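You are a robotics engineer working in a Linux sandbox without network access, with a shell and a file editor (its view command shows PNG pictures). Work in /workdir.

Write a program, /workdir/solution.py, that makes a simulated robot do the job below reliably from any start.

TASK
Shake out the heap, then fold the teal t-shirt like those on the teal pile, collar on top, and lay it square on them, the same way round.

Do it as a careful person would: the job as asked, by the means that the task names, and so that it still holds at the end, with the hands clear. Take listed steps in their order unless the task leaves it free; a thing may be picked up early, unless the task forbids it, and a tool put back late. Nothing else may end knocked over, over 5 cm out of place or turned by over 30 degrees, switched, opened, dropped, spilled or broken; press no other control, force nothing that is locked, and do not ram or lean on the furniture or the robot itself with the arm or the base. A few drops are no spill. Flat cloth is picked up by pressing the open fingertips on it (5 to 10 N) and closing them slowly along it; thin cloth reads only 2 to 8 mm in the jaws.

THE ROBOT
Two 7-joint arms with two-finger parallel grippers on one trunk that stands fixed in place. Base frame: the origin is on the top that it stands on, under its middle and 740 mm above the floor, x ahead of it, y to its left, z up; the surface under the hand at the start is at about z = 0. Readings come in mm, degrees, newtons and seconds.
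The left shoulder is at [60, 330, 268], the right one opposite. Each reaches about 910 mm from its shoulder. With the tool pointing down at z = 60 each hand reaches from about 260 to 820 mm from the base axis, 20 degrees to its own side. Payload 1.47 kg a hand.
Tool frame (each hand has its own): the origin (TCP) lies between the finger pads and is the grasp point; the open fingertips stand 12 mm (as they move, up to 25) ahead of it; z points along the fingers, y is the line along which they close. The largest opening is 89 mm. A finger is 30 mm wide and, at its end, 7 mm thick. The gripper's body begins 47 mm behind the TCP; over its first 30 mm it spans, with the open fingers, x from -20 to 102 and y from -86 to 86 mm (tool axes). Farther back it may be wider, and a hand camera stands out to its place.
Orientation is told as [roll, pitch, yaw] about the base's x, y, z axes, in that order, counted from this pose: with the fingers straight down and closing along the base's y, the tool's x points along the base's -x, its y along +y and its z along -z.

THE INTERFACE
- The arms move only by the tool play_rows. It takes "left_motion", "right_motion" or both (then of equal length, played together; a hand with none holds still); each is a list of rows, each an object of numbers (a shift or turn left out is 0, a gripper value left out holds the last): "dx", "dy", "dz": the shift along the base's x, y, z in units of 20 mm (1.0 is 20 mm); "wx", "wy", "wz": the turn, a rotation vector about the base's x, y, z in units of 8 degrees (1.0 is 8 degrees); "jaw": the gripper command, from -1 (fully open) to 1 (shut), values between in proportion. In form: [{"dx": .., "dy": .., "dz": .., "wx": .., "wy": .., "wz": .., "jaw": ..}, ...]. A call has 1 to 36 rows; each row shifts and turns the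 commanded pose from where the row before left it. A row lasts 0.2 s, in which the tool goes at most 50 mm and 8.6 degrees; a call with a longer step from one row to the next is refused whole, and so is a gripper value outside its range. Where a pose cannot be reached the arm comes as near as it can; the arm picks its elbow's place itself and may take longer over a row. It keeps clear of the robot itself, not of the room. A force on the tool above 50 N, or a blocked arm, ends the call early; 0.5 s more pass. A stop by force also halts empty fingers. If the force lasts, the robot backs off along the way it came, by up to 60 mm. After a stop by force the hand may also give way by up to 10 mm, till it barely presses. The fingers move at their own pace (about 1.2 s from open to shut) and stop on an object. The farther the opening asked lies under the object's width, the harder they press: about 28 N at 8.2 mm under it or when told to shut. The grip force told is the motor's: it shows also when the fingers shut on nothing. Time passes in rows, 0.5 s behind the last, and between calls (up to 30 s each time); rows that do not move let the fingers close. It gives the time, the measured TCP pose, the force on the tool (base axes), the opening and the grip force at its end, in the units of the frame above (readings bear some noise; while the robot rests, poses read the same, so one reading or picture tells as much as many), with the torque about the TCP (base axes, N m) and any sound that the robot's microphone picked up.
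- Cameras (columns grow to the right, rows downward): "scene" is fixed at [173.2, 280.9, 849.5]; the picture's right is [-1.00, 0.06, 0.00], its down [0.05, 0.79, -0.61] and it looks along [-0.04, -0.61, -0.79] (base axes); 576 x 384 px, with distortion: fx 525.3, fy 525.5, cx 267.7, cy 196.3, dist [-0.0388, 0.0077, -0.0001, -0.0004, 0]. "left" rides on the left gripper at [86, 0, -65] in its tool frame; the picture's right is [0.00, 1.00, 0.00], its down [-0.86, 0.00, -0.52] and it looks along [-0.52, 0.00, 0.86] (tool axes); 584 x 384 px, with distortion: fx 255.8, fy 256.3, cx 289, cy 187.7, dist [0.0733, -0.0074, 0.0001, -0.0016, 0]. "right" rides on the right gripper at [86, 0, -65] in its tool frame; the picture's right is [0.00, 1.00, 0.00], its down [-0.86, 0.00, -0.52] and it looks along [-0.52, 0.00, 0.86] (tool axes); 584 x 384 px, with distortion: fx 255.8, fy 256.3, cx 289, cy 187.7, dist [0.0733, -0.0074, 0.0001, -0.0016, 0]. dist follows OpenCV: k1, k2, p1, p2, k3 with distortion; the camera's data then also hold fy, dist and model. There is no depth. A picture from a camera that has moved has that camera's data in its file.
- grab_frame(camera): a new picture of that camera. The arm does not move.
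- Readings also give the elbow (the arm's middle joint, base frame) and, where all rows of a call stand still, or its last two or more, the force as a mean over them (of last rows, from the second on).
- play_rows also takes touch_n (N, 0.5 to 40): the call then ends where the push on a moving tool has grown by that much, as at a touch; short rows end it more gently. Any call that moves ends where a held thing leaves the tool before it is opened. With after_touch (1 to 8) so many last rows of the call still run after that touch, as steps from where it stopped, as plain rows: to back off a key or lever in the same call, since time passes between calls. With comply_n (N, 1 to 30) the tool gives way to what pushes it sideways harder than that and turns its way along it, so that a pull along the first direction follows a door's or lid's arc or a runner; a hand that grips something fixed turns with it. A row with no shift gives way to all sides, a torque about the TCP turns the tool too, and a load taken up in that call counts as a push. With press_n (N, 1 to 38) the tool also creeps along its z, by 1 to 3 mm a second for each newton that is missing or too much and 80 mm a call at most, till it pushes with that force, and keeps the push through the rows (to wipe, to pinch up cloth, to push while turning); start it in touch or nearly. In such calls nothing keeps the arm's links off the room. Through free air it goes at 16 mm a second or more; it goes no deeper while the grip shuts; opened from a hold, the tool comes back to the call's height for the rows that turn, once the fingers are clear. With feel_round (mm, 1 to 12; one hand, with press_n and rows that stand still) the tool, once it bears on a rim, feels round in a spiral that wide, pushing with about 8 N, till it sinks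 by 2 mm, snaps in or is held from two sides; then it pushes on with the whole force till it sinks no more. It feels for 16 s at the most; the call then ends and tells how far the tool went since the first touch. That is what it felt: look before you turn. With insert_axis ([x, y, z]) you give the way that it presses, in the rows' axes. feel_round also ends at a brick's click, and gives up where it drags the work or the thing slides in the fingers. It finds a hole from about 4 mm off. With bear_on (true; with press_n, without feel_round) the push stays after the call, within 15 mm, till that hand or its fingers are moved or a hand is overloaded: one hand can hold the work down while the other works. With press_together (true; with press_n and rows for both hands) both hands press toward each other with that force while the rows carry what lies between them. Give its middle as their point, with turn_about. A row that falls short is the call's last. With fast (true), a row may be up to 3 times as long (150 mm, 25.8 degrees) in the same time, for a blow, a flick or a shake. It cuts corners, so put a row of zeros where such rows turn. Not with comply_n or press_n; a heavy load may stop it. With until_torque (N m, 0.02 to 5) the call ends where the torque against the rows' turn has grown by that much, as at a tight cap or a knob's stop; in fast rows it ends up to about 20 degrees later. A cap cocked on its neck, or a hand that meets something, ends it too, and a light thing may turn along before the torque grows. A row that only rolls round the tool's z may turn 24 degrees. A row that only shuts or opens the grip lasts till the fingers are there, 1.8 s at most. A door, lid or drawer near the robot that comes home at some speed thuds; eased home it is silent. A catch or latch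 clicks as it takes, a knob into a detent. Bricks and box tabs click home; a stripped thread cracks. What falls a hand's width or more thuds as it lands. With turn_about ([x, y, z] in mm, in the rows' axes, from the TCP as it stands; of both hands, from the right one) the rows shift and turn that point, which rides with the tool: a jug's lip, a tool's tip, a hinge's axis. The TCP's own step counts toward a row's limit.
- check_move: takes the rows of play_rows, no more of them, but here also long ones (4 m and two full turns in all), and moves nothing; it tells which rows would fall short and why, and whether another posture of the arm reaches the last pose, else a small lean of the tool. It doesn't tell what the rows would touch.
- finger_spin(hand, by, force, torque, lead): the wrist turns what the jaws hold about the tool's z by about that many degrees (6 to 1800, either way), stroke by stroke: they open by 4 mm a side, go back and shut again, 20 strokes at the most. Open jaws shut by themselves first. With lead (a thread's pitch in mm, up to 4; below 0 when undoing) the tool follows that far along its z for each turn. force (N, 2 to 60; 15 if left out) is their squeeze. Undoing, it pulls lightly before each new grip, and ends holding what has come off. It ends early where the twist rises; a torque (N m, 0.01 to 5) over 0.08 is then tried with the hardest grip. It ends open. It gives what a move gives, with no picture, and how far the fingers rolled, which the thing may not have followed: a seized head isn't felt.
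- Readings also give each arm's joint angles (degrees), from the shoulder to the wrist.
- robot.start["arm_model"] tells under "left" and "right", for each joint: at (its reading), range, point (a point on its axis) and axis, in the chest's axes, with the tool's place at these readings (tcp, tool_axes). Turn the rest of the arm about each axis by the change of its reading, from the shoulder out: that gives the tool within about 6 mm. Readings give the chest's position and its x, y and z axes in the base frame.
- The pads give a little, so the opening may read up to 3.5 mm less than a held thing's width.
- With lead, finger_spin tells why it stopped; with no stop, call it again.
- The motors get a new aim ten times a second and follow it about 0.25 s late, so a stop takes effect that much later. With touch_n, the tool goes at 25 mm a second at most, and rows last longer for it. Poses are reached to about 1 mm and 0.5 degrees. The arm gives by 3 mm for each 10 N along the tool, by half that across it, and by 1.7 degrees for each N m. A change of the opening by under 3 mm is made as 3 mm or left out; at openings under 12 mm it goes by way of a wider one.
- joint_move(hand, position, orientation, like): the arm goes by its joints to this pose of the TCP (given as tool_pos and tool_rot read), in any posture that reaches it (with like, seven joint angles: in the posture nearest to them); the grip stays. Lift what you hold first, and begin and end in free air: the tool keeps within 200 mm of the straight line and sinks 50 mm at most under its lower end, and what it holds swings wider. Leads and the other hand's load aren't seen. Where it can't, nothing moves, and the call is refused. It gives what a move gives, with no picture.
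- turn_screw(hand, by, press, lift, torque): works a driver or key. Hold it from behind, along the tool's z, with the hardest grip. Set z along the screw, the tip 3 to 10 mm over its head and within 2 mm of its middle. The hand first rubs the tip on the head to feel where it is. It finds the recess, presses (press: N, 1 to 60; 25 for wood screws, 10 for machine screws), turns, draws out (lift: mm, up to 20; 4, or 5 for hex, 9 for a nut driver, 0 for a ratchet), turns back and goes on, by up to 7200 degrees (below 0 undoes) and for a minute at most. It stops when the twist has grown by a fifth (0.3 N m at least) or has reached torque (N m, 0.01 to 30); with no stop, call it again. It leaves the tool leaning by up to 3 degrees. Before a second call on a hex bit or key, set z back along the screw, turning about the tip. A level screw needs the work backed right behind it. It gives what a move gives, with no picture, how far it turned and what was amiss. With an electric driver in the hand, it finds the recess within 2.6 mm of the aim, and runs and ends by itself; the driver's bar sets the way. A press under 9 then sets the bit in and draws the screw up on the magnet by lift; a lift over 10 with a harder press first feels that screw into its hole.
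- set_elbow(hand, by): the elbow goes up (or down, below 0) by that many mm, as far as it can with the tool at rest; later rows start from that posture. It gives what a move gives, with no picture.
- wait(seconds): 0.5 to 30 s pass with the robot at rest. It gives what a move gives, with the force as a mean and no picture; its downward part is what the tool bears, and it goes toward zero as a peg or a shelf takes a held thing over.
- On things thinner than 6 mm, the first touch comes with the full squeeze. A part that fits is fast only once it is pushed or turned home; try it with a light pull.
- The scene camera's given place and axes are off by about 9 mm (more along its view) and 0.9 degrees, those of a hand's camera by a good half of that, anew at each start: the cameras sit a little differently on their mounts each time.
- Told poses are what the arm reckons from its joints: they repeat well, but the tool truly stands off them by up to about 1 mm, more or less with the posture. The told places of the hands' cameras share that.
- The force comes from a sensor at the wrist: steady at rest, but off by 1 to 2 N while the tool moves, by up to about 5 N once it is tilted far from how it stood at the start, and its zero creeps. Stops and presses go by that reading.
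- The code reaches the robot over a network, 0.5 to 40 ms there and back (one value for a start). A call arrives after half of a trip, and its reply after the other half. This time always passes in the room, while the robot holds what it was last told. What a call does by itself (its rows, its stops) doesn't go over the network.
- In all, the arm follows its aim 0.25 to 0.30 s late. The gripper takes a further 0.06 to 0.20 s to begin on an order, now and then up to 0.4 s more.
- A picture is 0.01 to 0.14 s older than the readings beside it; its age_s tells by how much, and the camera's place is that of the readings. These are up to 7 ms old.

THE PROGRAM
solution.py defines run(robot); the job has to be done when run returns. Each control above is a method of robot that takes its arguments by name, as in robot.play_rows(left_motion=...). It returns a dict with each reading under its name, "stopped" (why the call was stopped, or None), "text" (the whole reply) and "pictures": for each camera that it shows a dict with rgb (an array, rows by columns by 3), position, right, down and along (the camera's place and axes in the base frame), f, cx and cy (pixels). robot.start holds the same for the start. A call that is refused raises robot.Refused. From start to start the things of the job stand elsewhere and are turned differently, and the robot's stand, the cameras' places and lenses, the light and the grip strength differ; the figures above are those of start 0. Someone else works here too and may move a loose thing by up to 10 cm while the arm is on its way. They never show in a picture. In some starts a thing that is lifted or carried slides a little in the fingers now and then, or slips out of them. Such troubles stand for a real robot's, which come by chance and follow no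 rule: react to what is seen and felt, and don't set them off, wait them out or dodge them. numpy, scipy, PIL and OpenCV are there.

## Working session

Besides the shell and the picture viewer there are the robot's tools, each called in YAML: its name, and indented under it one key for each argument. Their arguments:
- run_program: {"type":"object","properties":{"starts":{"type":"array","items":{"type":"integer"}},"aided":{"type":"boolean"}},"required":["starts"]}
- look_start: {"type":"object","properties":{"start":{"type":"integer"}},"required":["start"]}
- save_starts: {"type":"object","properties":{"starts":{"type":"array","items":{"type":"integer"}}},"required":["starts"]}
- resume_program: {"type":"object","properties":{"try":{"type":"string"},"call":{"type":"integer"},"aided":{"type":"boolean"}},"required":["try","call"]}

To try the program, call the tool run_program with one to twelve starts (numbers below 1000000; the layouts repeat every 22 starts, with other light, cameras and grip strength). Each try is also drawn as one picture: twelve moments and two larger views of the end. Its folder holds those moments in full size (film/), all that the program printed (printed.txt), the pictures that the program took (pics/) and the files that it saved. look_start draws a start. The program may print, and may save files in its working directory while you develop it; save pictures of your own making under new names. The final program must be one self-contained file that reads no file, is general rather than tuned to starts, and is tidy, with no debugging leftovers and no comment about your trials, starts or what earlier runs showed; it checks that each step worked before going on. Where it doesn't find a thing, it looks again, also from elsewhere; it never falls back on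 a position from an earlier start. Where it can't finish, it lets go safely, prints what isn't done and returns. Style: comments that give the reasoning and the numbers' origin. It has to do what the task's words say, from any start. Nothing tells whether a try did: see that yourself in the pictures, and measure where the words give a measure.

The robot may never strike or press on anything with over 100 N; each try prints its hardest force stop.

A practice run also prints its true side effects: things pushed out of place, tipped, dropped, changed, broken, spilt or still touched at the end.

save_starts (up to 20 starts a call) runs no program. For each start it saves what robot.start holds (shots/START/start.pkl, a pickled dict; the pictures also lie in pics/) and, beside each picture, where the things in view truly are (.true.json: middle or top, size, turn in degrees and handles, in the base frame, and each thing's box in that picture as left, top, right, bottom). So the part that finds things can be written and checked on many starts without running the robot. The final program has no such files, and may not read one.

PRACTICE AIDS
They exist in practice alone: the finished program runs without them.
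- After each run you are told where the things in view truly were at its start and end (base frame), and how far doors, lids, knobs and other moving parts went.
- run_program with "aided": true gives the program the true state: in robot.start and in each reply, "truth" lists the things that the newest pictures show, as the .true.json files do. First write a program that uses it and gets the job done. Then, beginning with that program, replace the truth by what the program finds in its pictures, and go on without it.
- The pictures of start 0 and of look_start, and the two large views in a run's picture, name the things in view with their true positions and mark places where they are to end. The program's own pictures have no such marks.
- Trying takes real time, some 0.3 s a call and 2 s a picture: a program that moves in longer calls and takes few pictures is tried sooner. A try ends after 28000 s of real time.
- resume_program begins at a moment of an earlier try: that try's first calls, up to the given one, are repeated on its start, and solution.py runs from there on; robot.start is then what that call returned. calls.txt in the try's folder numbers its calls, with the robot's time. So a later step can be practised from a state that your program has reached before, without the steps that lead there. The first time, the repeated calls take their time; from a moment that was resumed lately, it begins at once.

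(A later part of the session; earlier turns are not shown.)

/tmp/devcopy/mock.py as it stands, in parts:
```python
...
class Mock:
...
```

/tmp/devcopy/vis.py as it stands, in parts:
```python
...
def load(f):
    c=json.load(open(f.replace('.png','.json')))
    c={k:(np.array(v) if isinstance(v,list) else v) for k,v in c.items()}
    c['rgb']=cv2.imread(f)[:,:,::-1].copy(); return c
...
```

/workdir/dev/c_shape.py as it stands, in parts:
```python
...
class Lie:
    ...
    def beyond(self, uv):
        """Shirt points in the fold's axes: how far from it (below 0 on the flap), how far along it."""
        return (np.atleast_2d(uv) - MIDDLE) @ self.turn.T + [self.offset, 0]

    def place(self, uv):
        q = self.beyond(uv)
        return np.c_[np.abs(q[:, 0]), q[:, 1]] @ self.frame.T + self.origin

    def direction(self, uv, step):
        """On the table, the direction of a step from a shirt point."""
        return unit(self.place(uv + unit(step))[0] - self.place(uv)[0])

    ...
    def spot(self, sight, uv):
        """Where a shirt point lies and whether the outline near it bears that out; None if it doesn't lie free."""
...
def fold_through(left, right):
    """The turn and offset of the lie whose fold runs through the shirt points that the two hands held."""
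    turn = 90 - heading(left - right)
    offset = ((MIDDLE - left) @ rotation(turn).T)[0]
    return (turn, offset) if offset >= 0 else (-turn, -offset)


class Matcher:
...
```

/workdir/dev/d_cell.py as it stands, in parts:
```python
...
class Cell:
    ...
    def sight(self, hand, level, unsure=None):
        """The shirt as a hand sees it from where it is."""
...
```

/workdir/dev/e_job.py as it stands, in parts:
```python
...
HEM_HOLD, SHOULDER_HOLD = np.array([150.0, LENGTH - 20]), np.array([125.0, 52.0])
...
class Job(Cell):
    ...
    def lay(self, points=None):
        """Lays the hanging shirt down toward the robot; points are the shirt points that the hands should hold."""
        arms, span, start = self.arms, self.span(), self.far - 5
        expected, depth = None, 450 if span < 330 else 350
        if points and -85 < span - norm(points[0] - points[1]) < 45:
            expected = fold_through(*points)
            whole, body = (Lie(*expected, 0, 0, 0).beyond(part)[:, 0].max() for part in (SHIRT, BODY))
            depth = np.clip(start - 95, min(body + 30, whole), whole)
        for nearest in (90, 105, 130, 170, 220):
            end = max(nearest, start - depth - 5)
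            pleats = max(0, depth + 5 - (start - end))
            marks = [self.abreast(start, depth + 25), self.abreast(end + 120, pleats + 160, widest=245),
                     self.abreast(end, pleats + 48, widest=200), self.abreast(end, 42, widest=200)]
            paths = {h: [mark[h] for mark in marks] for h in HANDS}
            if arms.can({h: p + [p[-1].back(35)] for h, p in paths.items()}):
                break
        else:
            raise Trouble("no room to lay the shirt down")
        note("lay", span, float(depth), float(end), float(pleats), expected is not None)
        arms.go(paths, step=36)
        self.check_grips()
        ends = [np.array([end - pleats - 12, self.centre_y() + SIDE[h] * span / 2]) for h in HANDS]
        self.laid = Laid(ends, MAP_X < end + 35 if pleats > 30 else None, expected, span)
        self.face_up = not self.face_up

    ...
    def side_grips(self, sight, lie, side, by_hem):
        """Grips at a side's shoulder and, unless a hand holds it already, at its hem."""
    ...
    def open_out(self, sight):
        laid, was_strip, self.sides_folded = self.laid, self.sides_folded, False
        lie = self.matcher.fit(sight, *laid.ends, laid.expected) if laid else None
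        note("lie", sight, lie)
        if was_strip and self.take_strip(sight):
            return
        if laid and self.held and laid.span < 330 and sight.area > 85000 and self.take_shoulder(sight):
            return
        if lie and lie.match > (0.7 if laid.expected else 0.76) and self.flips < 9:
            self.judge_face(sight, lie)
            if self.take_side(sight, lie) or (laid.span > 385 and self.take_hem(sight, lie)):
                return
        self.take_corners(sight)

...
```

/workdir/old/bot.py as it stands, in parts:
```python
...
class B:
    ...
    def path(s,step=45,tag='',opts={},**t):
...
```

```bash
cd /workdir/dev; sed -i 's/if points and -85/if points is not None and -85/; s/if laid and self.held and laid.span < 330/if laid and self.held == ["right"] and laid.span < 330/' e_job.py; OLD=1 python t_open.py 025 19,8,12,5,15,20,21 2>&1 | tail -60; python story.py 025 17,18,19 -s 2.4 -c 6 -f 14
```

```text
19 14 span 428 area 128 print 3324 m 0.95 was ['hem'] now [('hem',)] [{'r': [390, -110], 'l': [380, 181]}]
19 15 span 293 area 125 print 0 m 0.89 was ['shoulder'] now [] [{'r': [407, -86]}]
19 16 span 345 area 113 print 5808 m 0.8 was [] now [] [{'r': [393, -165]}]
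19 17 span 497 area 68 print 0 m 0.72 was [] now [] [{'l': [287, 87]}]
19 18 span 407 area 108 print 0 m 0.89 was ['hem'] now [('hem',)] [{'r': [347, -175], 'l': [384, 124]}]
19 19 span 307 area 131 print 0 m 0.9 was ['shoulder'] now [('shoulder',)] [{'l': [400, -111]}]
19 20 span 368 area 119 print 2876 m 0.86 was ['side'] now [('side', 2)] [{'l': [276, 232], 'r': [302, -130]}]
19 21 span 377 area 137 print 0 m 0.95 was ['flip'] now [('flip',)] [{'l': [269, 193], 'r': [279, -222]}]
19 22 span 431 area 123 print 1472 m 0.93 was ['fold'] now [('flip',)] [{'l': [260, 211], 'r': [239, -206]}]
8 14 span 505 area 106 print 0 m 0.89 was ['side'] now [('side', 1)] [{'l': [432, 46]}]
8 15 span 420 area 134 print 3696 m 0.93 was ['flip'] now [('flip',)] [{'l': [288, 239], 'r': [276, -176]}]
8 16 span 416 area 121 print 0 m 0.95 was ['fold'] now [('fold',)] [{'l': [285, 194], 'r': [251, -223]}]
8 18 span 378 area 106 print 1712 m 0.94 was ['side'] now [('fold',)] [{'l': [246, 222], 'r': [245, -193]}]
8 19 span 413 area 135 print 0 m 0.95 was ['flip'] now [('flip',)] [{'l': [270, 222], 'r': [291, -185]}]
8 20 span 420 area 119 print 1976 m 0.95 was ['fold'] now [('fold',)] [{'l': [274, 197], 'r': [269, -207]}]
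12 14 span 455 area 103 print 4528 m 0.93 was [] now [] [{'r': [499, -85]}]
12 15 span 458 area 107 print 0 m 0.87 was ['hem'] now [('hem',)] [{'r': [504, -58], 'l': [417, 225]}]
12 16 span 304 area 143 print 6428 m 0.91 was ['shoulder'] now [('shoulder',)] [{'l': [458, -104]}]
12 17 span 390 area 117 print 0 m 0.86 was ['flip'] now [('flip',)] [{'l': [333, 209], 'r': [294, -162]}]
12 18 span 387 area 111 print 1284 m 0.94 was ['side'] now [('side', 2)] [{'l': [358, 149], 'r': [318, -242]}]
12 19 span 404 area 131 print 0 m 0.93 was ['flip'] now [('flip',)] [{'l': [351, 213], 'r': [323, -180]}]
12 20 span 408 area 120 print 1512 m 0.95 was ['fold'] now [('fold',)] [{'l': [346, 177], 'r': [298, -233]}]
5 14 span 376 area 80 print 0 m 0.86 was [] now [] [{'r': [377, -167]}]
5 15 span 434 area 116 print 0 m 0.93 was ['hem'] now [('hem',)] [{'r': [490, -77], 'l': [450, 212]}]
5 16 span 298 area 149 print 0 m 0.92 was ['shoulder'] now [('shoulder',)] [{'l': [464, -96]}]
5 17 span 379 area 116 print 2008 m 0.84 was ['fold'] now [('flip',)] [{'l': [303, 228], 'r': [282, -144]}]
15 14 span 389 area 124 print 0 m 0.94 was ['hem'] now [('hem',)] [{'r': [501, -122], 'l': [466, 174]}]
15 15 span 310 area 152 print 0 m 0.93 was ['shoulder'] now [('shoulder',)] [{'l': [468, -110]}]
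15 16 span 395 area 117 print 2144 m 0.85 was ['side'] now [('side', 2)] [{'l': [316, 222], 'r': [334, -148]}]
15 17 span 351 area 124 print 0 m 0.95 was ['flip'] now [('flip',)] [{'l': [374, 185], 'r': [348, -203]}]
15 18 span 400 area 115 print 1692 m 0.97 was ['side'] now [('fold',)] [{'l': [328, 178], 'r': [274, -221]}]
15 19 span 406 area 139 print 0 m 0.97 was ['flip'] now [('flip',)] [{'l': [324, 226], 'r': [347, -177]}]
15 20 span 413 area 120 print 1852 m 0.97 was ['fold'] now [('fold',)] [{'l': [322, 199], 'r': [319, -207]}]
20 14 span 441 area 106 print 0 m 0.87 was ['hem'] now [('hem',)] [{'r': [453, -157], 'l': [461, 138]}]
20 15 span 301 area 151 print 0 m 0.94 was ['shoulder'] now [('shoulder',)] [{'l': [460, -98]}]
20 16 span 383 area 110 print 1736 m 0.83 was ['side'] now [('side', 2)] [{'l': [312, 222], 'r': [320, -114]}]
20 17 span 346 area 119 print 0 m 0.96 was ['flip'] now [('flip',)] [{'l': [372, 163], 'r': [303, -236]}]
20 18 span 417 area 113 print 1848 m 0.96 was ['side'] now [('side', 2)] [{'l': [345, 169], 'r': [300, -230]}]
20 19 span 408 area 134 print 0 m 0.96 was ['flip'] now [('flip',)] [{'l': [316, 211], 'r': [324, -187]}]
20 20 span 417 area 117 print 2500 m 0.96 was ['fold'] now [('fold',)] [{'l': [324, 196], 'r': [308, -204]}]
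21 14 span 470 area 112 print 0 m 0.9 was ['side'] now [('side', 1)] [{'l': [484, 38]}]
21 15 span 413 area 116 print 2972 m 0.88 was ['fold'] now [('flip',)] [{'l': [332, 207], 'r': [218, -169]}]
```

View /workdir/pics/a.png

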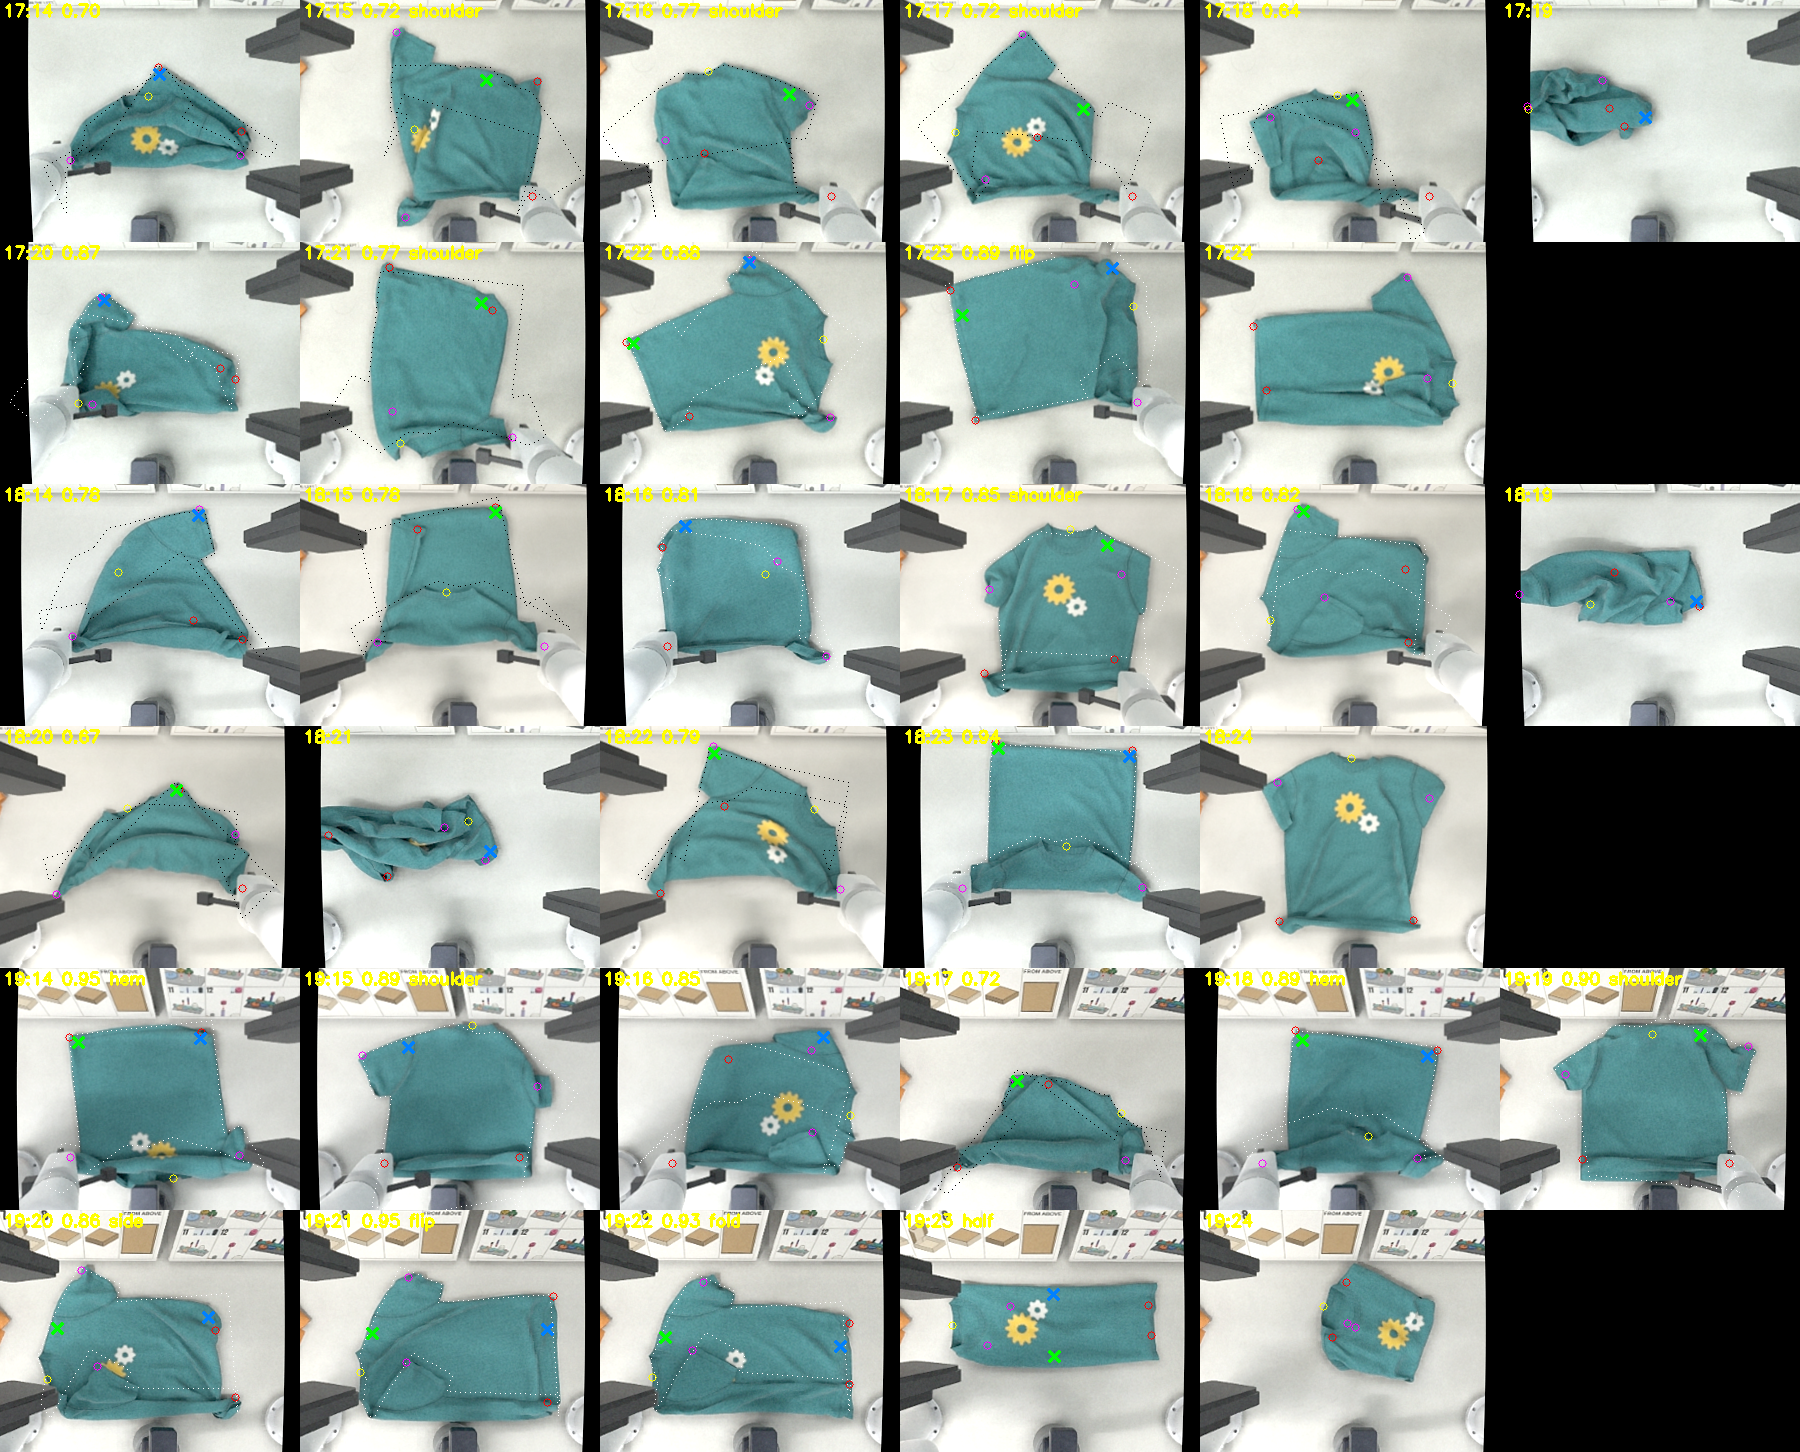

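```bash
cd /workdir/dev; cat > /tmp/t1.py <<'E'
import sys,pickle,glob,os,re; sys.path.insert(0,'/workdir/dev')
import a_base,mock,e_job
from e_job import *
np.set_printoptions(suppress=True,precision=1,legacy='1.25')
M=Matcher(); e_job.Matcher=lambda:M
for st,n in ((0,19),(18,18),(16,17)):
    d=f'/workdir/runs/025_start{st}'
    R=mock.Mock(int(st)%22,[f'{d}/v{n:03d}.pkl']); j=Job(R); S=pickle.load(open(f'{d}/s{n:03d}.pkl','rb')); j.arms.pose=S.pop('pose'); j.__dict__.update(S); j.pile_home=j.pile
    j.laid=j.laid._replace(expected=fold_through(SHOULDER_HOLD,HEM_HOLD))
    s=j.sight('left',5.0,j.laid.pleats); lie=M.fit(s,*j.laid.ends,j.laid.expected)
    far_side = max((1, -1), key=lambda s: lie.beyond([s * 100, 240])[0, 0])
    print(st,n,j.laid.expected,lie.numbers,lie.match,far_side,[lie.direction(np.array([far_side * 150, 240]), step) for step in ([far_side, 0], [0, 1])])
    sp=[lie.spot(s,uv*[far_side,1]) for uv in (SHOULDER_HOLD,HEM_HOLD)]; print(sp, lie.place(SHOULDER_HOLD*[far_side,1]))
    g=j.side_grips(s,lie,far_side,False); print(g and [x.xy for x in g])
E
python /tmp/t1.py
```

```text
0 19 (183.61236378670048, 135.02160307255429) [183.4  88.8 110.5  26.1   6.3] 0.7737371819217622 -1 [array([1. , 0.2]), array([ 0.2, -1. ])]
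[Spot(xy=array([324., 202.]), outward=array([1., 0.]), down=array([ 0., -1.]), sure=True), None] [[294.5 217.5]]
None
18 18 (183.61236378670048, 135.02160307255429) [184.3 100.5 157.4  -5.2   3.6] 0.8143152536981072 -1 [array([1. , 0.1]), array([ 0.1, -1. ])]
[Spot(xy=array([364., 176.]), outward=array([1. , 0.2]), down=array([ 0.2, -1. ]), sure=True), None] [[359.3 179.6]]
None
16 17 (183.61236378670048, 135.02160307255429) [184.2 101.3  65.6  37.5   0.7] 0.8025931928687197 -1 [array([1. , 0.1]), array([ 0.1, -1. ])]
[Spot(xy=array([268. , 212.1]), outward=array([1. , 0.2]), down=array([ 0.2, -1. ]), sure=True), None] [[277.4 212. ]]
[array([268. , 212.1]), array([ 280., -122.])]
```

```bash
cd /workdir/dev; wc -l *.py; cat e_job.py
```

```text
  278 a_base.py
  138 b_view.py
  247 c_shape.py
  207 d_cell.py
   40 dbg.py
  570 e_job.py
   14 elbow.py
   10 gaps.py
   28 mock.py
   31 orth.py
   20 sheetv.py
   11 show.py
    5 slab.py
   36 story.py
   41 t_cal.py
   23 t_fit.py
   21 t_mock.py
   10 t_mock2.py
   22 t_open.py
    8 t_pile.py
   28 top.py
   43 vis.py
 1831 total
from d_cell import *

HANG_Z = 535.0
GEAR_V, PRINT = 162.0, np.array([0.0, 185.0])
HALF_V, STRIP_Y = 240.0, 100.0
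STRIP = np.array([463.0, 196.0])
HEM_HOLD, SHOULDER_HOLD = np.array([150.0, LENGTH - 20]), np.array([125.0, 52.0])
STRIP_GEAR, PACKET_GEAR = np.array([90.0, 5.0]), np.array([-42.0, 5.0])
FOLD_HOLDS = np.array([[110, 42], [97, LENGTH - 20]])
TURN_RADIUS = 100.0
ROUNDS = 20
LENIENT = 1.0

Laid = collections.namedtuple("Laid", "ends pleats expected span")


def corner_grip(corner):
    tip, outward, _ = corner
    return Grip(tip - 15 * outward, heading(outward) + 90, 40, 50)


class Job(Cell):
    def __init__(self, robot):
        super().__init__(robot)
        self.matcher = Matcher()
        self.towel_home = None
        self.laid, self.sides_folded = None, False
        self.face_up = False
        self.guesses = self.flips = 0
        self.rounds = 0
        self.pile_home, self.pile_away = None, False

    # ---- the towel
    def find_towel(self, near):
        """The towel's middle, looked for from above that place first."""
        for y in (near[1], 0, 350):
            self.withdraw({"left": looking_down([280, np.clip(y, 170, 400), 530], 90), "right": ready("right")})
            found = patches(orange(self.look("left").plan(25.0)) & (MAP_X < self.far + 15) & (MAP_X > 60), 5000)
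            if found:
                return places(found[0]).mean(0)
        raise Trouble("the towel isn't seen")

    def move_towel(self, source, goal):
        """Carries the towel without turning it; says whether the fingers had got hold of it."""
        arms, grasp = self.arms, Pose(at(source, 36), 90)
        arms.go({"left": [grasp.but(z=200), grasp.but(z=90), grasp]}, {"left": OPEN})
        arms.fingers({"left": 0})
        caught = arms.gap("left") > 1.2
        if caught:
            ends = [grasp.but(p=at(p - [30, 0], 130)) for p in (source, goal)]
            if not arms.move({"left": ends + [grasp.but(p=at(goal, 70)), grasp.but(p=at(goal, 42))]}):
                note("towel move ended early")
        arms.fingers({"left": OPEN})
        return caught

    def clear_towel(self):
        parking, place, carried = np.array([self.far - 130, 460]), (0, 0), False
        for _ in range(5):
            place = self.find_towel(place)
            note("towel", place)
            if place[1] > 400:
                return
            if not carried:
                self.towel_home = place
            carried |= self.move_towel(place, parking)
            place = parking
        raise Trouble("the towel is still in the way")

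    def return_towel(self):
        place = (0, 460)
        for _ in range(5):
            place = self.find_towel(place)
            note("towel", place, self.towel_home)
            if norm(place - self.towel_home) < 28:
                return
            self.move_towel(place, self.towel_home)
            place = self.towel_home
        raise Trouble("the towel isn't back in its place")

    # ---- hanging and laying
    def shake(self):
        self.arms.play({h: [{"dz": -4}, {"dz": 4}] * 3 + [{}] for h in self.held}, fast=True)
        self.check_grips()

    def trail_path(self, hand, pose):
        s, x = SIDE[hand], min(300, self.far - 170)
        return [pose.back(60), Pose([x, 0.5 * pose.p[1], 330], 90 * s, (0, -10 * s)), Pose([x, -60 * s, 660], 90 * s, (0, -50 * s))]

    def trail(self, lift):
        """Shakes the shirt by one hand and draws it out along the table."""
        arms, (hand,) = self.arms, self.held
        s, x = SIDE[hand], min(300, self.far - 170)
        note("trail", hand)
        self.laid, self.face_up, self.guesses, self.flips = None, False, 0, 0
        self.withdraw({OTHER[hand]: aside(OTHER[hand])})
        arms.go({hand: self.trail_path(hand, arms.pose[hand])[0 if lift else 2:]})
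        self.shake()
        arms.go({hand: [Pose([x, -200 * s, 600], 90 * s, (0, -50 * s)), Pose([x, 60 * s, 440], 90 * s, (0, -35 * s)),
                        Pose([x, 310 * s, 150], 90 * s, (0, -15 * s))]})
        self.check_grips()

    def centre_y(self):
        return float(np.clip(self.pile.corners()[:, 1].max() + 250, 0, 25))

    def span(self):
        return norm(self.arms.pose["left"].p - self.arms.pose["right"].p)

    def hang_paths(self, poses):
        a, b = (poses[h].p[:2] for h in HANDS)
        span = max(norm(a - b), 245)
        paths = {h: [poses[h].back(70)] for h in HANDS}
        for s, z in ((0.25, 210), (0.65, 360), (1, HANG_Z)):
            middle = (1 - s) * (a + b) / 2 + s * np.array([self.far - 45, self.centre_y()])
            half = ((1 - s) * norm(a - b) + s * span) / 2 * way(90 + (1 - s) * wrap(heading(a - b) - 90))
            for h in HANDS:
                paths[h].append(poses[h].toward(Pose(poses[h].p, 90 * SIDE[h]), s).but(p=at(middle + SIDE[h] * half, z)))
        return paths

    def hang(self):
        """Lifts the shirt by both hands, draws it taut and shakes it."""
        arms = self.arms
        arms.go(self.hang_paths(arms.pose))
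        self.check_grips()
        apart = (610 - self.span()) / 2
        slack = arms.move({h: arms.pose[h].but(by=[0, SIDE[h] * apart, 0]) for h in HANDS}, step=5, touch_n=1.5)
        self.check_grips()
        if slack:
            raise Trouble("the shirt doesn't come taut")
        arms.go({h: arms.pose[h].but(by=[0, -SIDE[h] * 7, 0]) for h in HANDS})
        self.shake()

    def abreast(self, x, z, lean_x=0.0, widest=400.0, centre=None):
        """Both hands on a line across the table, as far apart as they are, each leaning clear of its own column."""
        poses = {}
        for h in HANDS:
            xy = np.array([x, np.clip((centre or self.centre_y()) + SIDE[h] * self.span() / 2, -widest, widest)])
            inward = self.arms.foot[h] - xy
            lean = np.clip((250 - norm(inward)) / 4.5, 0, np.clip((self.span() - 250) / 4.5, 0, 25))
            poses[h] = Pose(at(xy, z), 90 * SIDE[h], lean * unit(inward) + [lean_x, 0])
        return poses

    def lay(self, points=None):
        """Lays the hanging shirt down toward the robot; points are the shirt points that the hands should hold."""
        arms, span, start = self.arms, self.span(), self.far - 5
        expected, depth = None, 450 if span < 330 else 350
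        if points is not None and -85 < span - norm(points[0] - points[1]) < 45:
            expected = fold_through(*points)
            whole, body = (Lie(*expected, 0, 0, 0).beyond(part)[:, 0].max() for part in (SHIRT, BODY))
            depth = np.clip(start - 95, min(body + 30, whole), whole)
        for nearest in (90, 105, 130, 170, 220):
            end = max(nearest, start - depth - 5)
            pleats = max(0, depth + 5 - (start - end))
            marks = [self.abreast(start, depth + 25), self.abreast(end + 120, pleats + 160, widest=245),
                     self.abreast(end, pleats + 48, widest=200), self.abreast(end, 42, widest=200)]
            paths = {h: [mark[h] for mark in marks] for h in HANDS}
            if arms.can({h: p + [p[-1].back(35)] for h, p in paths.items()}):
                break
        else:
            raise Trouble("no room to lay the shirt down")
        note("lay", span, float(depth), float(end), float(pleats), expected is not None)
        arms.go(paths, step=36)
        self.check_grips()
        ends = [np.array([end - pleats - 12, self.centre_y() + SIDE[h] * span / 2]) for h in HANDS]
        self.laid = Laid(ends, MAP_X < end + 35 if pleats > 30 else None, expected, span)
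        self.face_up = not self.face_up

    def lay_lengthwise(self, points):
        """Lays the shirt down by one side. If the hands' distance belies the points, the hem's hand keeps its hold."""
        self.lay(points)
        self.flips += 1
        self.let_go(HANDS if self.laid.expected else ["left"])

    def lay_and_keep(self, hand):
        """Lays the shirt down and keeps hold with one hand; at the hem that has to be the right one."""
        self.lay()
        self.let_go(["left" if self.laid.span < 330 else OTHER[hand]])

    def look_down(self, level=5.0):
        hand = OTHER[self.held[0]] if self.held else "left"
        above = overhead(hand).but(by=[0, STRIP_Y if self.sides_folded else 0, 0])
        self.withdraw({hand: above} if self.held else {"left": above, "right": ready("right")})
        return self.sight(hand, level, self.laid and self.laid.pleats)

    def put_down(self):
        """Lowers whatever the hands hold and lets go of it."""
        arms = self.arms
        low = {h: arms.pose[h].but(z=70) for h in self.held if arms.pose[h].p[2] > 140 and arms.gap(h) > 1.2}
        for pose in low.values():
            pose.p[0] = np.clip(pose.p[0], 240, self.far - 130)
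            pose.p[1] = np.clip(pose.p[1], -200, 260)
            pose.lean *= 0
        if low and arms.can(low):
            arms.move(low)
        self.laid = None
        self.let_go(HANDS)
        self.withdraw({h: ready(h) for h in HANDS})

    # ---- opening out
    def take_pair(self, grips, hands=None):
        """Pinches with the free hand or with both, so that both hold the shirt; gives the hand of each grip, or None."""
        orders = [[OTHER[self.held[0]]]] if len(grips) == 1 else [HANDS, HANDS[::-1]]
        for hands in [hands] if hands else orders:
            order = dict(zip(hands, grips))
            xy = {h: order[h].xy if h in order else self.arms.pose[h].p[:2] for h in HANDS}
            turn = wrap(heading(xy["left"] - xy["right"]) - 90)
            if abs(turn) > 105 or norm(xy["left"] - xy["right"]) < 215:
                continue
            if len(order) == 2 and self.held:
                keeper = self.held[0]
                self.let_go([keeper])
                self.withdraw({keeper: ready(keeper)})
            poses = self.plan_pinch(order, {h: 90 * SIDE[h] + turn for h in order}, self.hang_paths)
            if poses:
                self.pinch(poses, order)
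                return hands
        return None

    def judge_face(self, sight, lie):
        """The print tells which face is up; where pleats or the flap may hide it, the count of turns has to."""
        place = lie.place(PRINT)[0]
        if lie.beyond(PRINT)[0, 0] > 0 and np.sum(norm(sight.print_ - place) < 85) * CELL ** 2 > 700:
            self.face_up = True
        elif sight.printed < 200 and lie.covered(PRINT)[0] < 10 and read(sight.sure, place)[0] > 35:
            self.face_up = False

    def fold_grips(self, sight, lie, side):
        """The grips on the line where a side is to be folded under, or None unless the outline bears both out."""
        top, hem = (lie.spot(sight, uv) for uv in FOLD_HOLDS * [side, 1])
        if not (top and hem and hem.sure):
            return None
        from_neck = (FOLD_HOLDS[0] - NECK) @ [top.outward, top.down]
        neck = sight.peak(top.xy - from_neck, -top.down)
        if neck is None and not top.sure:
            return None
        xy = top.xy if neck is None else neck + from_neck
        if abs(norm(xy - hem.xy) - norm(FOLD_HOLDS[1] - FOLD_HOLDS[0])) > 35:
            return None
        return [Grip(p, heading(xy - hem.xy) + 90, 0) for p in (xy, hem.xy)]

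    def side_grips(self, sight, lie, side, by_hem):
        """Grips at a side's shoulder and, unless a hand holds it already, at its hem."""
        spots = [lie.spot(sight, uv * [side, 1]) for uv in [SHOULDER_HOLD, HEM_HOLD][:2 - by_hem]]
        if not spots[0] or not (spots[0].sure or self.laid.expected):
            return None
        grips = [Grip(spot.xy, heading(spot.outward), 40) for spot in spots if spot and spot.sure or spot is spots[0]]
        if len(grips) < len(spots):
            cloth = places(sight.field > 17)
            cloth = cloth[(cloth - grips[0].xy) @ spots[0].outward > -90]
            xy = cloth[(cloth @ (spots[0].down + 0.4 * spots[0].outward)).argmax()]
            if not 320 < norm(xy - grips[0].xy) < 440:
                return None
            grips.append(Grip(xy, heading(xy - grips[0].xy) + 90, 20))
        return grips

    def take_side(self, sight, lie):
        """Takes the shirt by the hem and the shoulder of one side, to fold the sides under or to lay it more open."""
        far_side = max((1, -1), key=lambda s: lie.beyond([s * 100, 240])[0, 0])
        outward, down = (lie.direction(np.array([far_side * 150, 240]), step) for step in ([far_side, 0], [0, 1]))
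        lengthwise = outward[0] > 0.75 and down[1] < 0
        grips = lengthwise and self.fold_grips(sight, lie, far_side)
        if grips and self.take_pair(grips, HANDS):
            smooth = lie.match > 0.935 - 0.01 * self.flips
            note("hold", "fold" if self.face_up and smooth else "flip")
            self.hang()
            self.fold_sides() if self.face_up and smooth else self.lay_lengthwise(FOLD_HOLDS)
            return True
        for side in (far_side, -far_side):
            by_hem = self.held == ["right"] and norm(lie.crease()[1] - HEM_HOLD * [side, 1]) < 90
            grips = (by_hem or lengthwise and side == far_side) and self.side_grips(sight, lie, side, by_hem)
            if grips and self.take_pair(grips, HANDS[:len(grips)]):
                note("hold", "side", len(grips))
                self.hang()
                self.lay_lengthwise([SHOULDER_HOLD, HEM_HOLD])
                return True
        return False

    def take_hem(self, sight, lie):
        """Takes a shirt that was laid down by its sleeves by both hem corners."""
        spots = [lie.spot(sight, HEM_HOLD * [side, 1]) for side in (1, -1)]
        if not (all(spots) and any(spot.sure for spot in spots) and all(spot.down[0] > 0.8 for spot in spots)):
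            return False
        for grips in ([Grip(spot.xy, heading(spot.down), 40) for spot in spots],
                      [Grip(spot.xy - 6 * spot.down, heading(spot.outward), 40, 46) for spot in spots]):
            if self.take_pair(grips):
                note("hold", "hem")
                self.hang()
                self.lay_and_keep("right")
                return True
        return False

    def take_shoulder(self, sight):
        """With the shirt laid down by its hem and the right corner still held, takes the shoulder of that side."""
        cloth = places(sight.mask)
        yoke = cloth[cloth[:, 0] > cloth[:, 0].max() - 120]
        y = (yoke[:, 1].mean() + self.arms.pose["right"].p[1]) / 2 - 30
        column = cloth[np.abs(cloth[:, 1] - y) < 6, 0]
        if not len(column) or not self.take_pair([Grip(sight.drawn_in(np.array([column.max() - 22, y]), 17), 90, 40)]):
            return False
        note("hold", "shoulder")
        self.face_up = sight.printed > 800
        self.hang()
        self.lay_lengthwise([SHOULDER_HOLD, HEM_HOLD])
        return True

    def take_strip(self, sight):
        """Takes a strip that isn't neat by its far fold and lays it open again."""
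        strip = Folded(sight.mask, sight.gear, 90)
        corners = [strip.point(*(strip.size / 2 - [32, 20]) * [SIDE[h], -1]) for h in HANDS]
        if abs(strip.size[0] - STRIP[0]) > 60 or not self.take_pair([Grip(sight.drawn_in(xy, 17), 0, 20) for xy in corners], HANDS):
            return False
        note("hold", "strip")
        self.face_up = sight.printed > 800
        self.hang()
        self.lay_lengthwise(FOLD_HOLDS - [15, 0])
        return True

    def take_corners(self, sight):
        """Takes the shirt by corners of its outline, whichever part of it they may be."""
        arms, corners, was_laid = self.arms, sight.corners(), self.laid is not None
        middle = places(sight.mask).mean(0)

        def ranked(reach):
            return sorted(corners, key=lambda c: -reach(c[0]) - 70 * min(c[2], 1.2))

        self.guesses += 1
        tangled = was_laid and sight.area < 66000
        if self.held and self.guesses <= 4 and not tangled:
            keeper = self.held[0]
            best = ranked(lambda xy: xy[0] if was_laid else norm(xy - arms.pose[keeper].p[:2]))
            note("corners", [(np.round(c[0]).tolist(), round(c[2], 2)) for c in best])
            for corner in best[:2]:
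                if self.take_pair([corner_grip(corner)]):
                    self.hang()
                    fresh = OTHER[keeper]
                    self.lay_and_keep(fresh if was_laid or arms.gap(fresh) < max(5.2, arms.gap(keeper) - 1) else keeper)
                    return
        if self.held:
            self.put_down()
        best = ranked(lambda xy: xy[0])
        if self.guesses <= 4 and not tangled:
            partners = [c for c in best[1:] if c[2] > 0.55 and norm(c[0] - best[0][0]) > (260 if was_laid else 380)]
            for partner in partners[:2]:
                hands = self.take_pair([corner_grip(best[0]), corner_grip(partner)])
                if hands:
                    self.hang()
                    self.lay_and_keep(hands[0])
                    return
        for corner in (best if was_laid else ranked(lambda xy: norm(xy - middle)))[:6]:
            for hand in HANDS if corner[0][1] > -220 else HANDS[::-1]:
                grips = {hand: corner_grip(corner)}
                self.withdraw({OTHER[hand]: aside(OTHER[hand])})
                poses = self.plan_pinch(grips, {hand: 90 * SIDE[hand]}, lambda p: {hand: self.trail_path(hand, p[hand])[:2]})
                if poses:
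                    self.pinch(poses, grips)
                    return self.trail(lift=True)
        raise Trouble("no corner of the shirt is in reach")

    def open_out(self, sight):
        laid, was_strip, self.sides_folded = self.laid, self.sides_folded, False
        lie = self.matcher.fit(sight, *laid.ends, laid.expected) if laid else None
        note("lie", sight, lie)
        if was_strip and self.take_strip(sight):
            return
        if laid and self.held == ["right"] and laid.span < 330 and sight.area > 85000 and self.take_shoulder(sight):
            return
        if lie and lie.match > (0.7 if laid.expected else 0.76) and self.flips < 9:
            self.judge_face(sight, lie)
            if self.take_side(sight, lie) or (laid.span > 385 and self.take_hem(sight, lie)):
                return
        self.take_corners(sight)

    # ---- folding
    def fold_sides(self):
        end, paths = self.strip_x() + STRIP[1] / 2 - 7, {}
        for hand, wide in zip(HANDS, STRIP[1] - np.array([11, 2])):
            marks = ((end - 18, 450), (end - 18, 385), (end - wide, wide + 31), (end - wide + 50, wide - 24), (end - 23, 62, -20), (end, 38, -25))
            paths[hand] = [self.abreast(*mark, centre=STRIP_Y)[hand] for mark in marks]
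        self.arms.go(paths, step=26)
        self.check_grips()
        self.let_go(HANDS, 30)
        self.laid, self.sides_folded, self.guesses, self.flips = None, True, 0, 0

    def neat_strip(self, sight):
        """The sight as a strip of the right size with the print in its place, or None."""
        strip = Folded(sight.mask, sight.gear, 90)
        if not self.sides_folded or strip.gear is None:
            return None
        faults = np.abs(np.r_[(strip.size - STRIP) / (20, 16), strip.sticks_out / 17, (1 - strip.filled) / 0.07, (strip.gear - STRIP_GEAR) / 28])
        if faults[0] < 4:
            note("block", strip, np.round(faults * 100).astype(int))
        return strip if faults.max() < LENIENT + max(0, self.rounds - 20) / 40 else None

    def half_fold_paths(self, poses, strip, ahead):
        """The hands' ways from the strip's middle to the pile; a mark is a block, mm ahead of its middle and height."""
        marks = ((strip, ahead, 45), (strip, ahead - 60, 95), (self.pile, 170, 100), (self.pile, 60, 100), (self.pile, -20, 90), (self.pile, -94, 81))
        half, paths = norm(poses["left"].p - poses["right"].p) / 2, {h: [] for h in HANDS}
        for hand, (block, a, z) in itertools.product(HANDS, marks):
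            pose = poses[hand].but(p=at(block.point(a, SIDE[hand] * half), z), yaw=poses[hand].yaw + block.heading - strip.heading)
            inward = self.arms.foot[hand] - pose.back(269).p[:2]
            lean = unit(inward) * np.degrees((np.clip(norm(inward), 215, 630) - norm(inward)) / 260)
            paths[hand].append(pose.but(lean=pose.lean + lean, by=at(-18 * np.radians(lean), 0)))
        return paths

    def fold_onto_pile(self, strip):
        arms, ahead, half = self.arms, strip.gear[0] - (HALF_V - GEAR_V), strip.size[1] / 2 - 20
        grips = {h: Grip(strip.point(ahead, SIDE[h] * half), strip.heading, 0, 50) for h in HANDS}
        self.withdraw({h: ready(h) for h in HANDS})
        poses = self.plan_pinch(grips, {h: 180 * SIDE[h] for h in HANDS}, lambda p: self.half_fold_paths(p, strip, ahead))
        if not poses:
            raise Trouble("the arms can't make the half fold")
        note("hold", "half")
        self.pinch(poses, grips)
        paths = self.half_fold_paths(poses, strip, ahead)
        if not arms.move(paths, step=20):
            arms.go({h: [pose.but(lean=pose.lean - [0, 14 * SIDE[h]]) for pose in (arms.pose[h], paths[h][-1])] for h in HANDS}, step=20)
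        self.check_grips()
        self.let_go(HANDS, 30)
        raised = {h: arms.pose[h].back(35) for h in HANDS}
        arms.move({"left": [raised["left"], raised["left"].but(by=[0, 220, 30])], "right": [raised["right"], raised["right"].back(50)]})
        self.withdraw({"left": aside("left"), "right": ready("right")})

    # ---- laying it on the pile
    def leave_pile(self, pose):
        if not any(self.arms.move({"right": [pose, pose.but(z=220)]}) for _ in range(3)):
            raise Trouble("the right hand can't leave the pile")

    def drag_pile(self, stops):
        """Drags the pile through these places with the open fingertips pressed on it."""
        arms = self.arms
        path = [Pose(at(block.point(35, -35), PILE_TOP + 14), block.heading - 180) for block in [self.pile] + stops]
        arms.go({"right": [path[0].back(200), path[0]]}, {"right": OPEN})
        arms.play({"right": [{}] * 8}, press_n=11)
        arms.go({"right": [pose.but(z=arms.pose["right"].p[2]) for pose in path[1:]]}, step=10)
        self.pile = stops[-1]
        self.leave_pile(path[-1].back(30))

    def push_pile(self, stops, offset):
        """Pushes the pile's bottom shirt at its collar's end with both open fingertips, so far to the side."""
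        def pose(block, off=0.0):
            return Pose(at(block.point(PILE_SIZE[0] / 2 + 19 + off, offset), 20), block.heading - 360, -20 * way(block.heading))

        note("push", self.pile, stops[-1], float(offset))
        self.arms.go({"right": [pose(self.pile, 40).but(z=220), pose(self.pile, 40)]}, {"right": OPEN})
        self.arms.go({"right": [pose(block) for block in [self.pile] + stops]}, step=10)
        self.pile = stops[-1]
        self.leave_pile(pose(self.pile, 20))

    def strip_x(self):
        home = self.pile_home
        return float(np.clip(home.middle[0] + TURN_RADIUS * (1 - way(home.heading)[1]), 292, self.far - 150))

    def way_home(self, stage):
        """The pile's way from the stage: a right turn round the column, and from its end on to the pile's own place."""
        home, run = self.pile_home, max(self.pile_home.heading, 0)
        hub = home.middle + TURN_RADIUS * way(home.heading + 90)
        shift = (stage.middle[0] - TURN_RADIUS - hub[0]) * way(run) / way(run)[0]
        shift[1] = min(shift[1], stage.middle[1] - hub[1])
        last = run if shift[0] > 25 else home.heading
        return [Block(hub + shift - TURN_RADIUS * way(h + 90), h, PILE_SIZE) for h in np.linspace(90, last, 7)]

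    def fetch_pile(self, strip):
        self.withdraw({"left": aside("left")})
        self.find_pile()
        self.pile_home, self.pile_away = self.pile, True
        stage = Block(strip.point(-(strip.size[0] + PILE_SIZE[0]) / 2 - 16, 0), strip.heading, PILE_SIZE)
        stops = self.way_home(stage)[::-1]
        for _ in range(4):
            self.drag_pile(stops + [stage])
            self.find_pile()
            stops = []
            if np.all(np.abs(stage.local(self.pile.middle)) < [12, 6]) and abs(self.pile.heading - stage.heading) < 4:
                return
        raise Trouble("the pile doesn't come to lie in line with the shirt")

    def stack(self):
        """The outline that the shirt and the pile under it share, and how far it reaches over the pile's."""
        plan = self.pile_view().plan(PILE_TOP + 8)
        found = [m for m in patches(shirts(plan), 20000) if norm(places(m).mean(0) - self.pile.middle) < 120]
        if not found:
            raise Trouble("the pile isn't seen")
        stack = Folded(found[0], places(yellow(plan) & found[0]), self.pile.heading)
        note("stack", stack, self.pile, self.pile.outside(outline(found[0])).max())
        return stack, self.pile.outside(outline(found[0])).max()

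    def push_home(self, stack):
        """Pushes the pile, with the shirt on it, back to where it lay."""
        home, shift, turn = self.pile_home, stack.local(self.pile.middle), self.pile.heading - stack.heading
        self.push_pile(self.way_home(self.pile), -45)
        for _ in range(4):
            stack, _ = self.stack()
            self.pile = Block(stack.point(*shift), stack.heading + turn, PILE_SIZE)
            to_turn = home.heading - self.pile.heading
            outward, sideways = (home.middle - self.pile.middle) @ rotation(self.pile.heading + to_turn / 2)
            note("home", self.pile, home)
            if outward > -15:
                break
            self.push_pile([home], np.clip((111 * sideways - 88 ** 2 * np.radians(to_turn)) / outward, -45, 45))
        if norm(self.pile.middle - home.middle) > 45 or abs(self.pile.heading - home.heading) > 25:
            raise Trouble("the pile isn't back in its place")

    def start_over(self):
        """Holds the shirt up, if it lies on the pile, while the other hand drags the pile back."""
        arms, grips = self.arms, {"left": Grip(self.pile.point(70, 0), self.pile.heading, 20, level=PILE_TOP + 30)}
        self.withdraw({"left": ready("left"), "right": aside("right")})
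        high = Pose([300, 170, 600], 90, (0, -40))
        poses = self.plan_pinch(grips, {"left": 180}, lambda p: {"left": [p["left"].but(z=300), high]})
        if not poses:
            raise Trouble("the shirt on the pile is out of reach")
        arms.go({"left": approach(poses["left"])}, {"left": grips["left"].opening})
        arms.play({"left": [{}] * 20 + [{"jaw": 1}, {}]}, press_n=5)
        arms.go({"left": [poses["left"].but(z=300), high]})
        self.find_pile()
        stops = self.way_home(self.pile) if self.pile.heading > 60 else []
        for _ in range(3):
            self.drag_pile(stops + [self.pile_home])
            self.find_pile()
            stops = []
            if norm(self.pile.middle - self.pile_home.middle) < 15:
                break
        self.pile_away, self.held = False, ["left"]
        self.check_grips()
        self.trail(lift=False)

    def deliver(self, strip):
        """Folds the strip in half onto the pile; gives the stack's outline if it is neat."""
        self.sides_folded = False
        self.fetch_pile(strip)
        self.fold_onto_pile(strip)
        stack, overhang = self.stack()
        note("scene", self.robot)
        if stack.gear is None or overhang > 24 * LENIENT or np.any(np.abs(stack.gear - PACKET_GEAR) > [22, 35]):
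            raise Trouble("the shirt doesn't lie square on the pile")
        return stack

    def work(self):
        for self.rounds in range(ROUNDS):
            try:
                if self.pile_away:
                    self.start_over()
                sight = self.look_down()
                if sight is None:
                    raise Trouble("the shirt isn't seen")
                strip = self.neat_strip(sight)
                if strip:
                    note("lie", sight, None)
                    return self.deliver(strip)
                self.open_out(sight)
            except Trouble as why:
                note("trouble", why)
                self.put_down()
        raise Trouble("the shirt didn't come to lie folded on the pile")


def run(robot):
    job = Job(robot)
    note("job", job)
    try:
        job.survey()
        job.find_pile()
        job.pile_home = job.pile
        job.clear_towel()
        job.push_home(job.work())
    except Trouble as why:
        print("Not done:", why)
        job.put_down()
        note("lie", job.look_down(), None)
    try:
        job.return_towel()
    except Trouble as why:
        print("Not done:", why)
```

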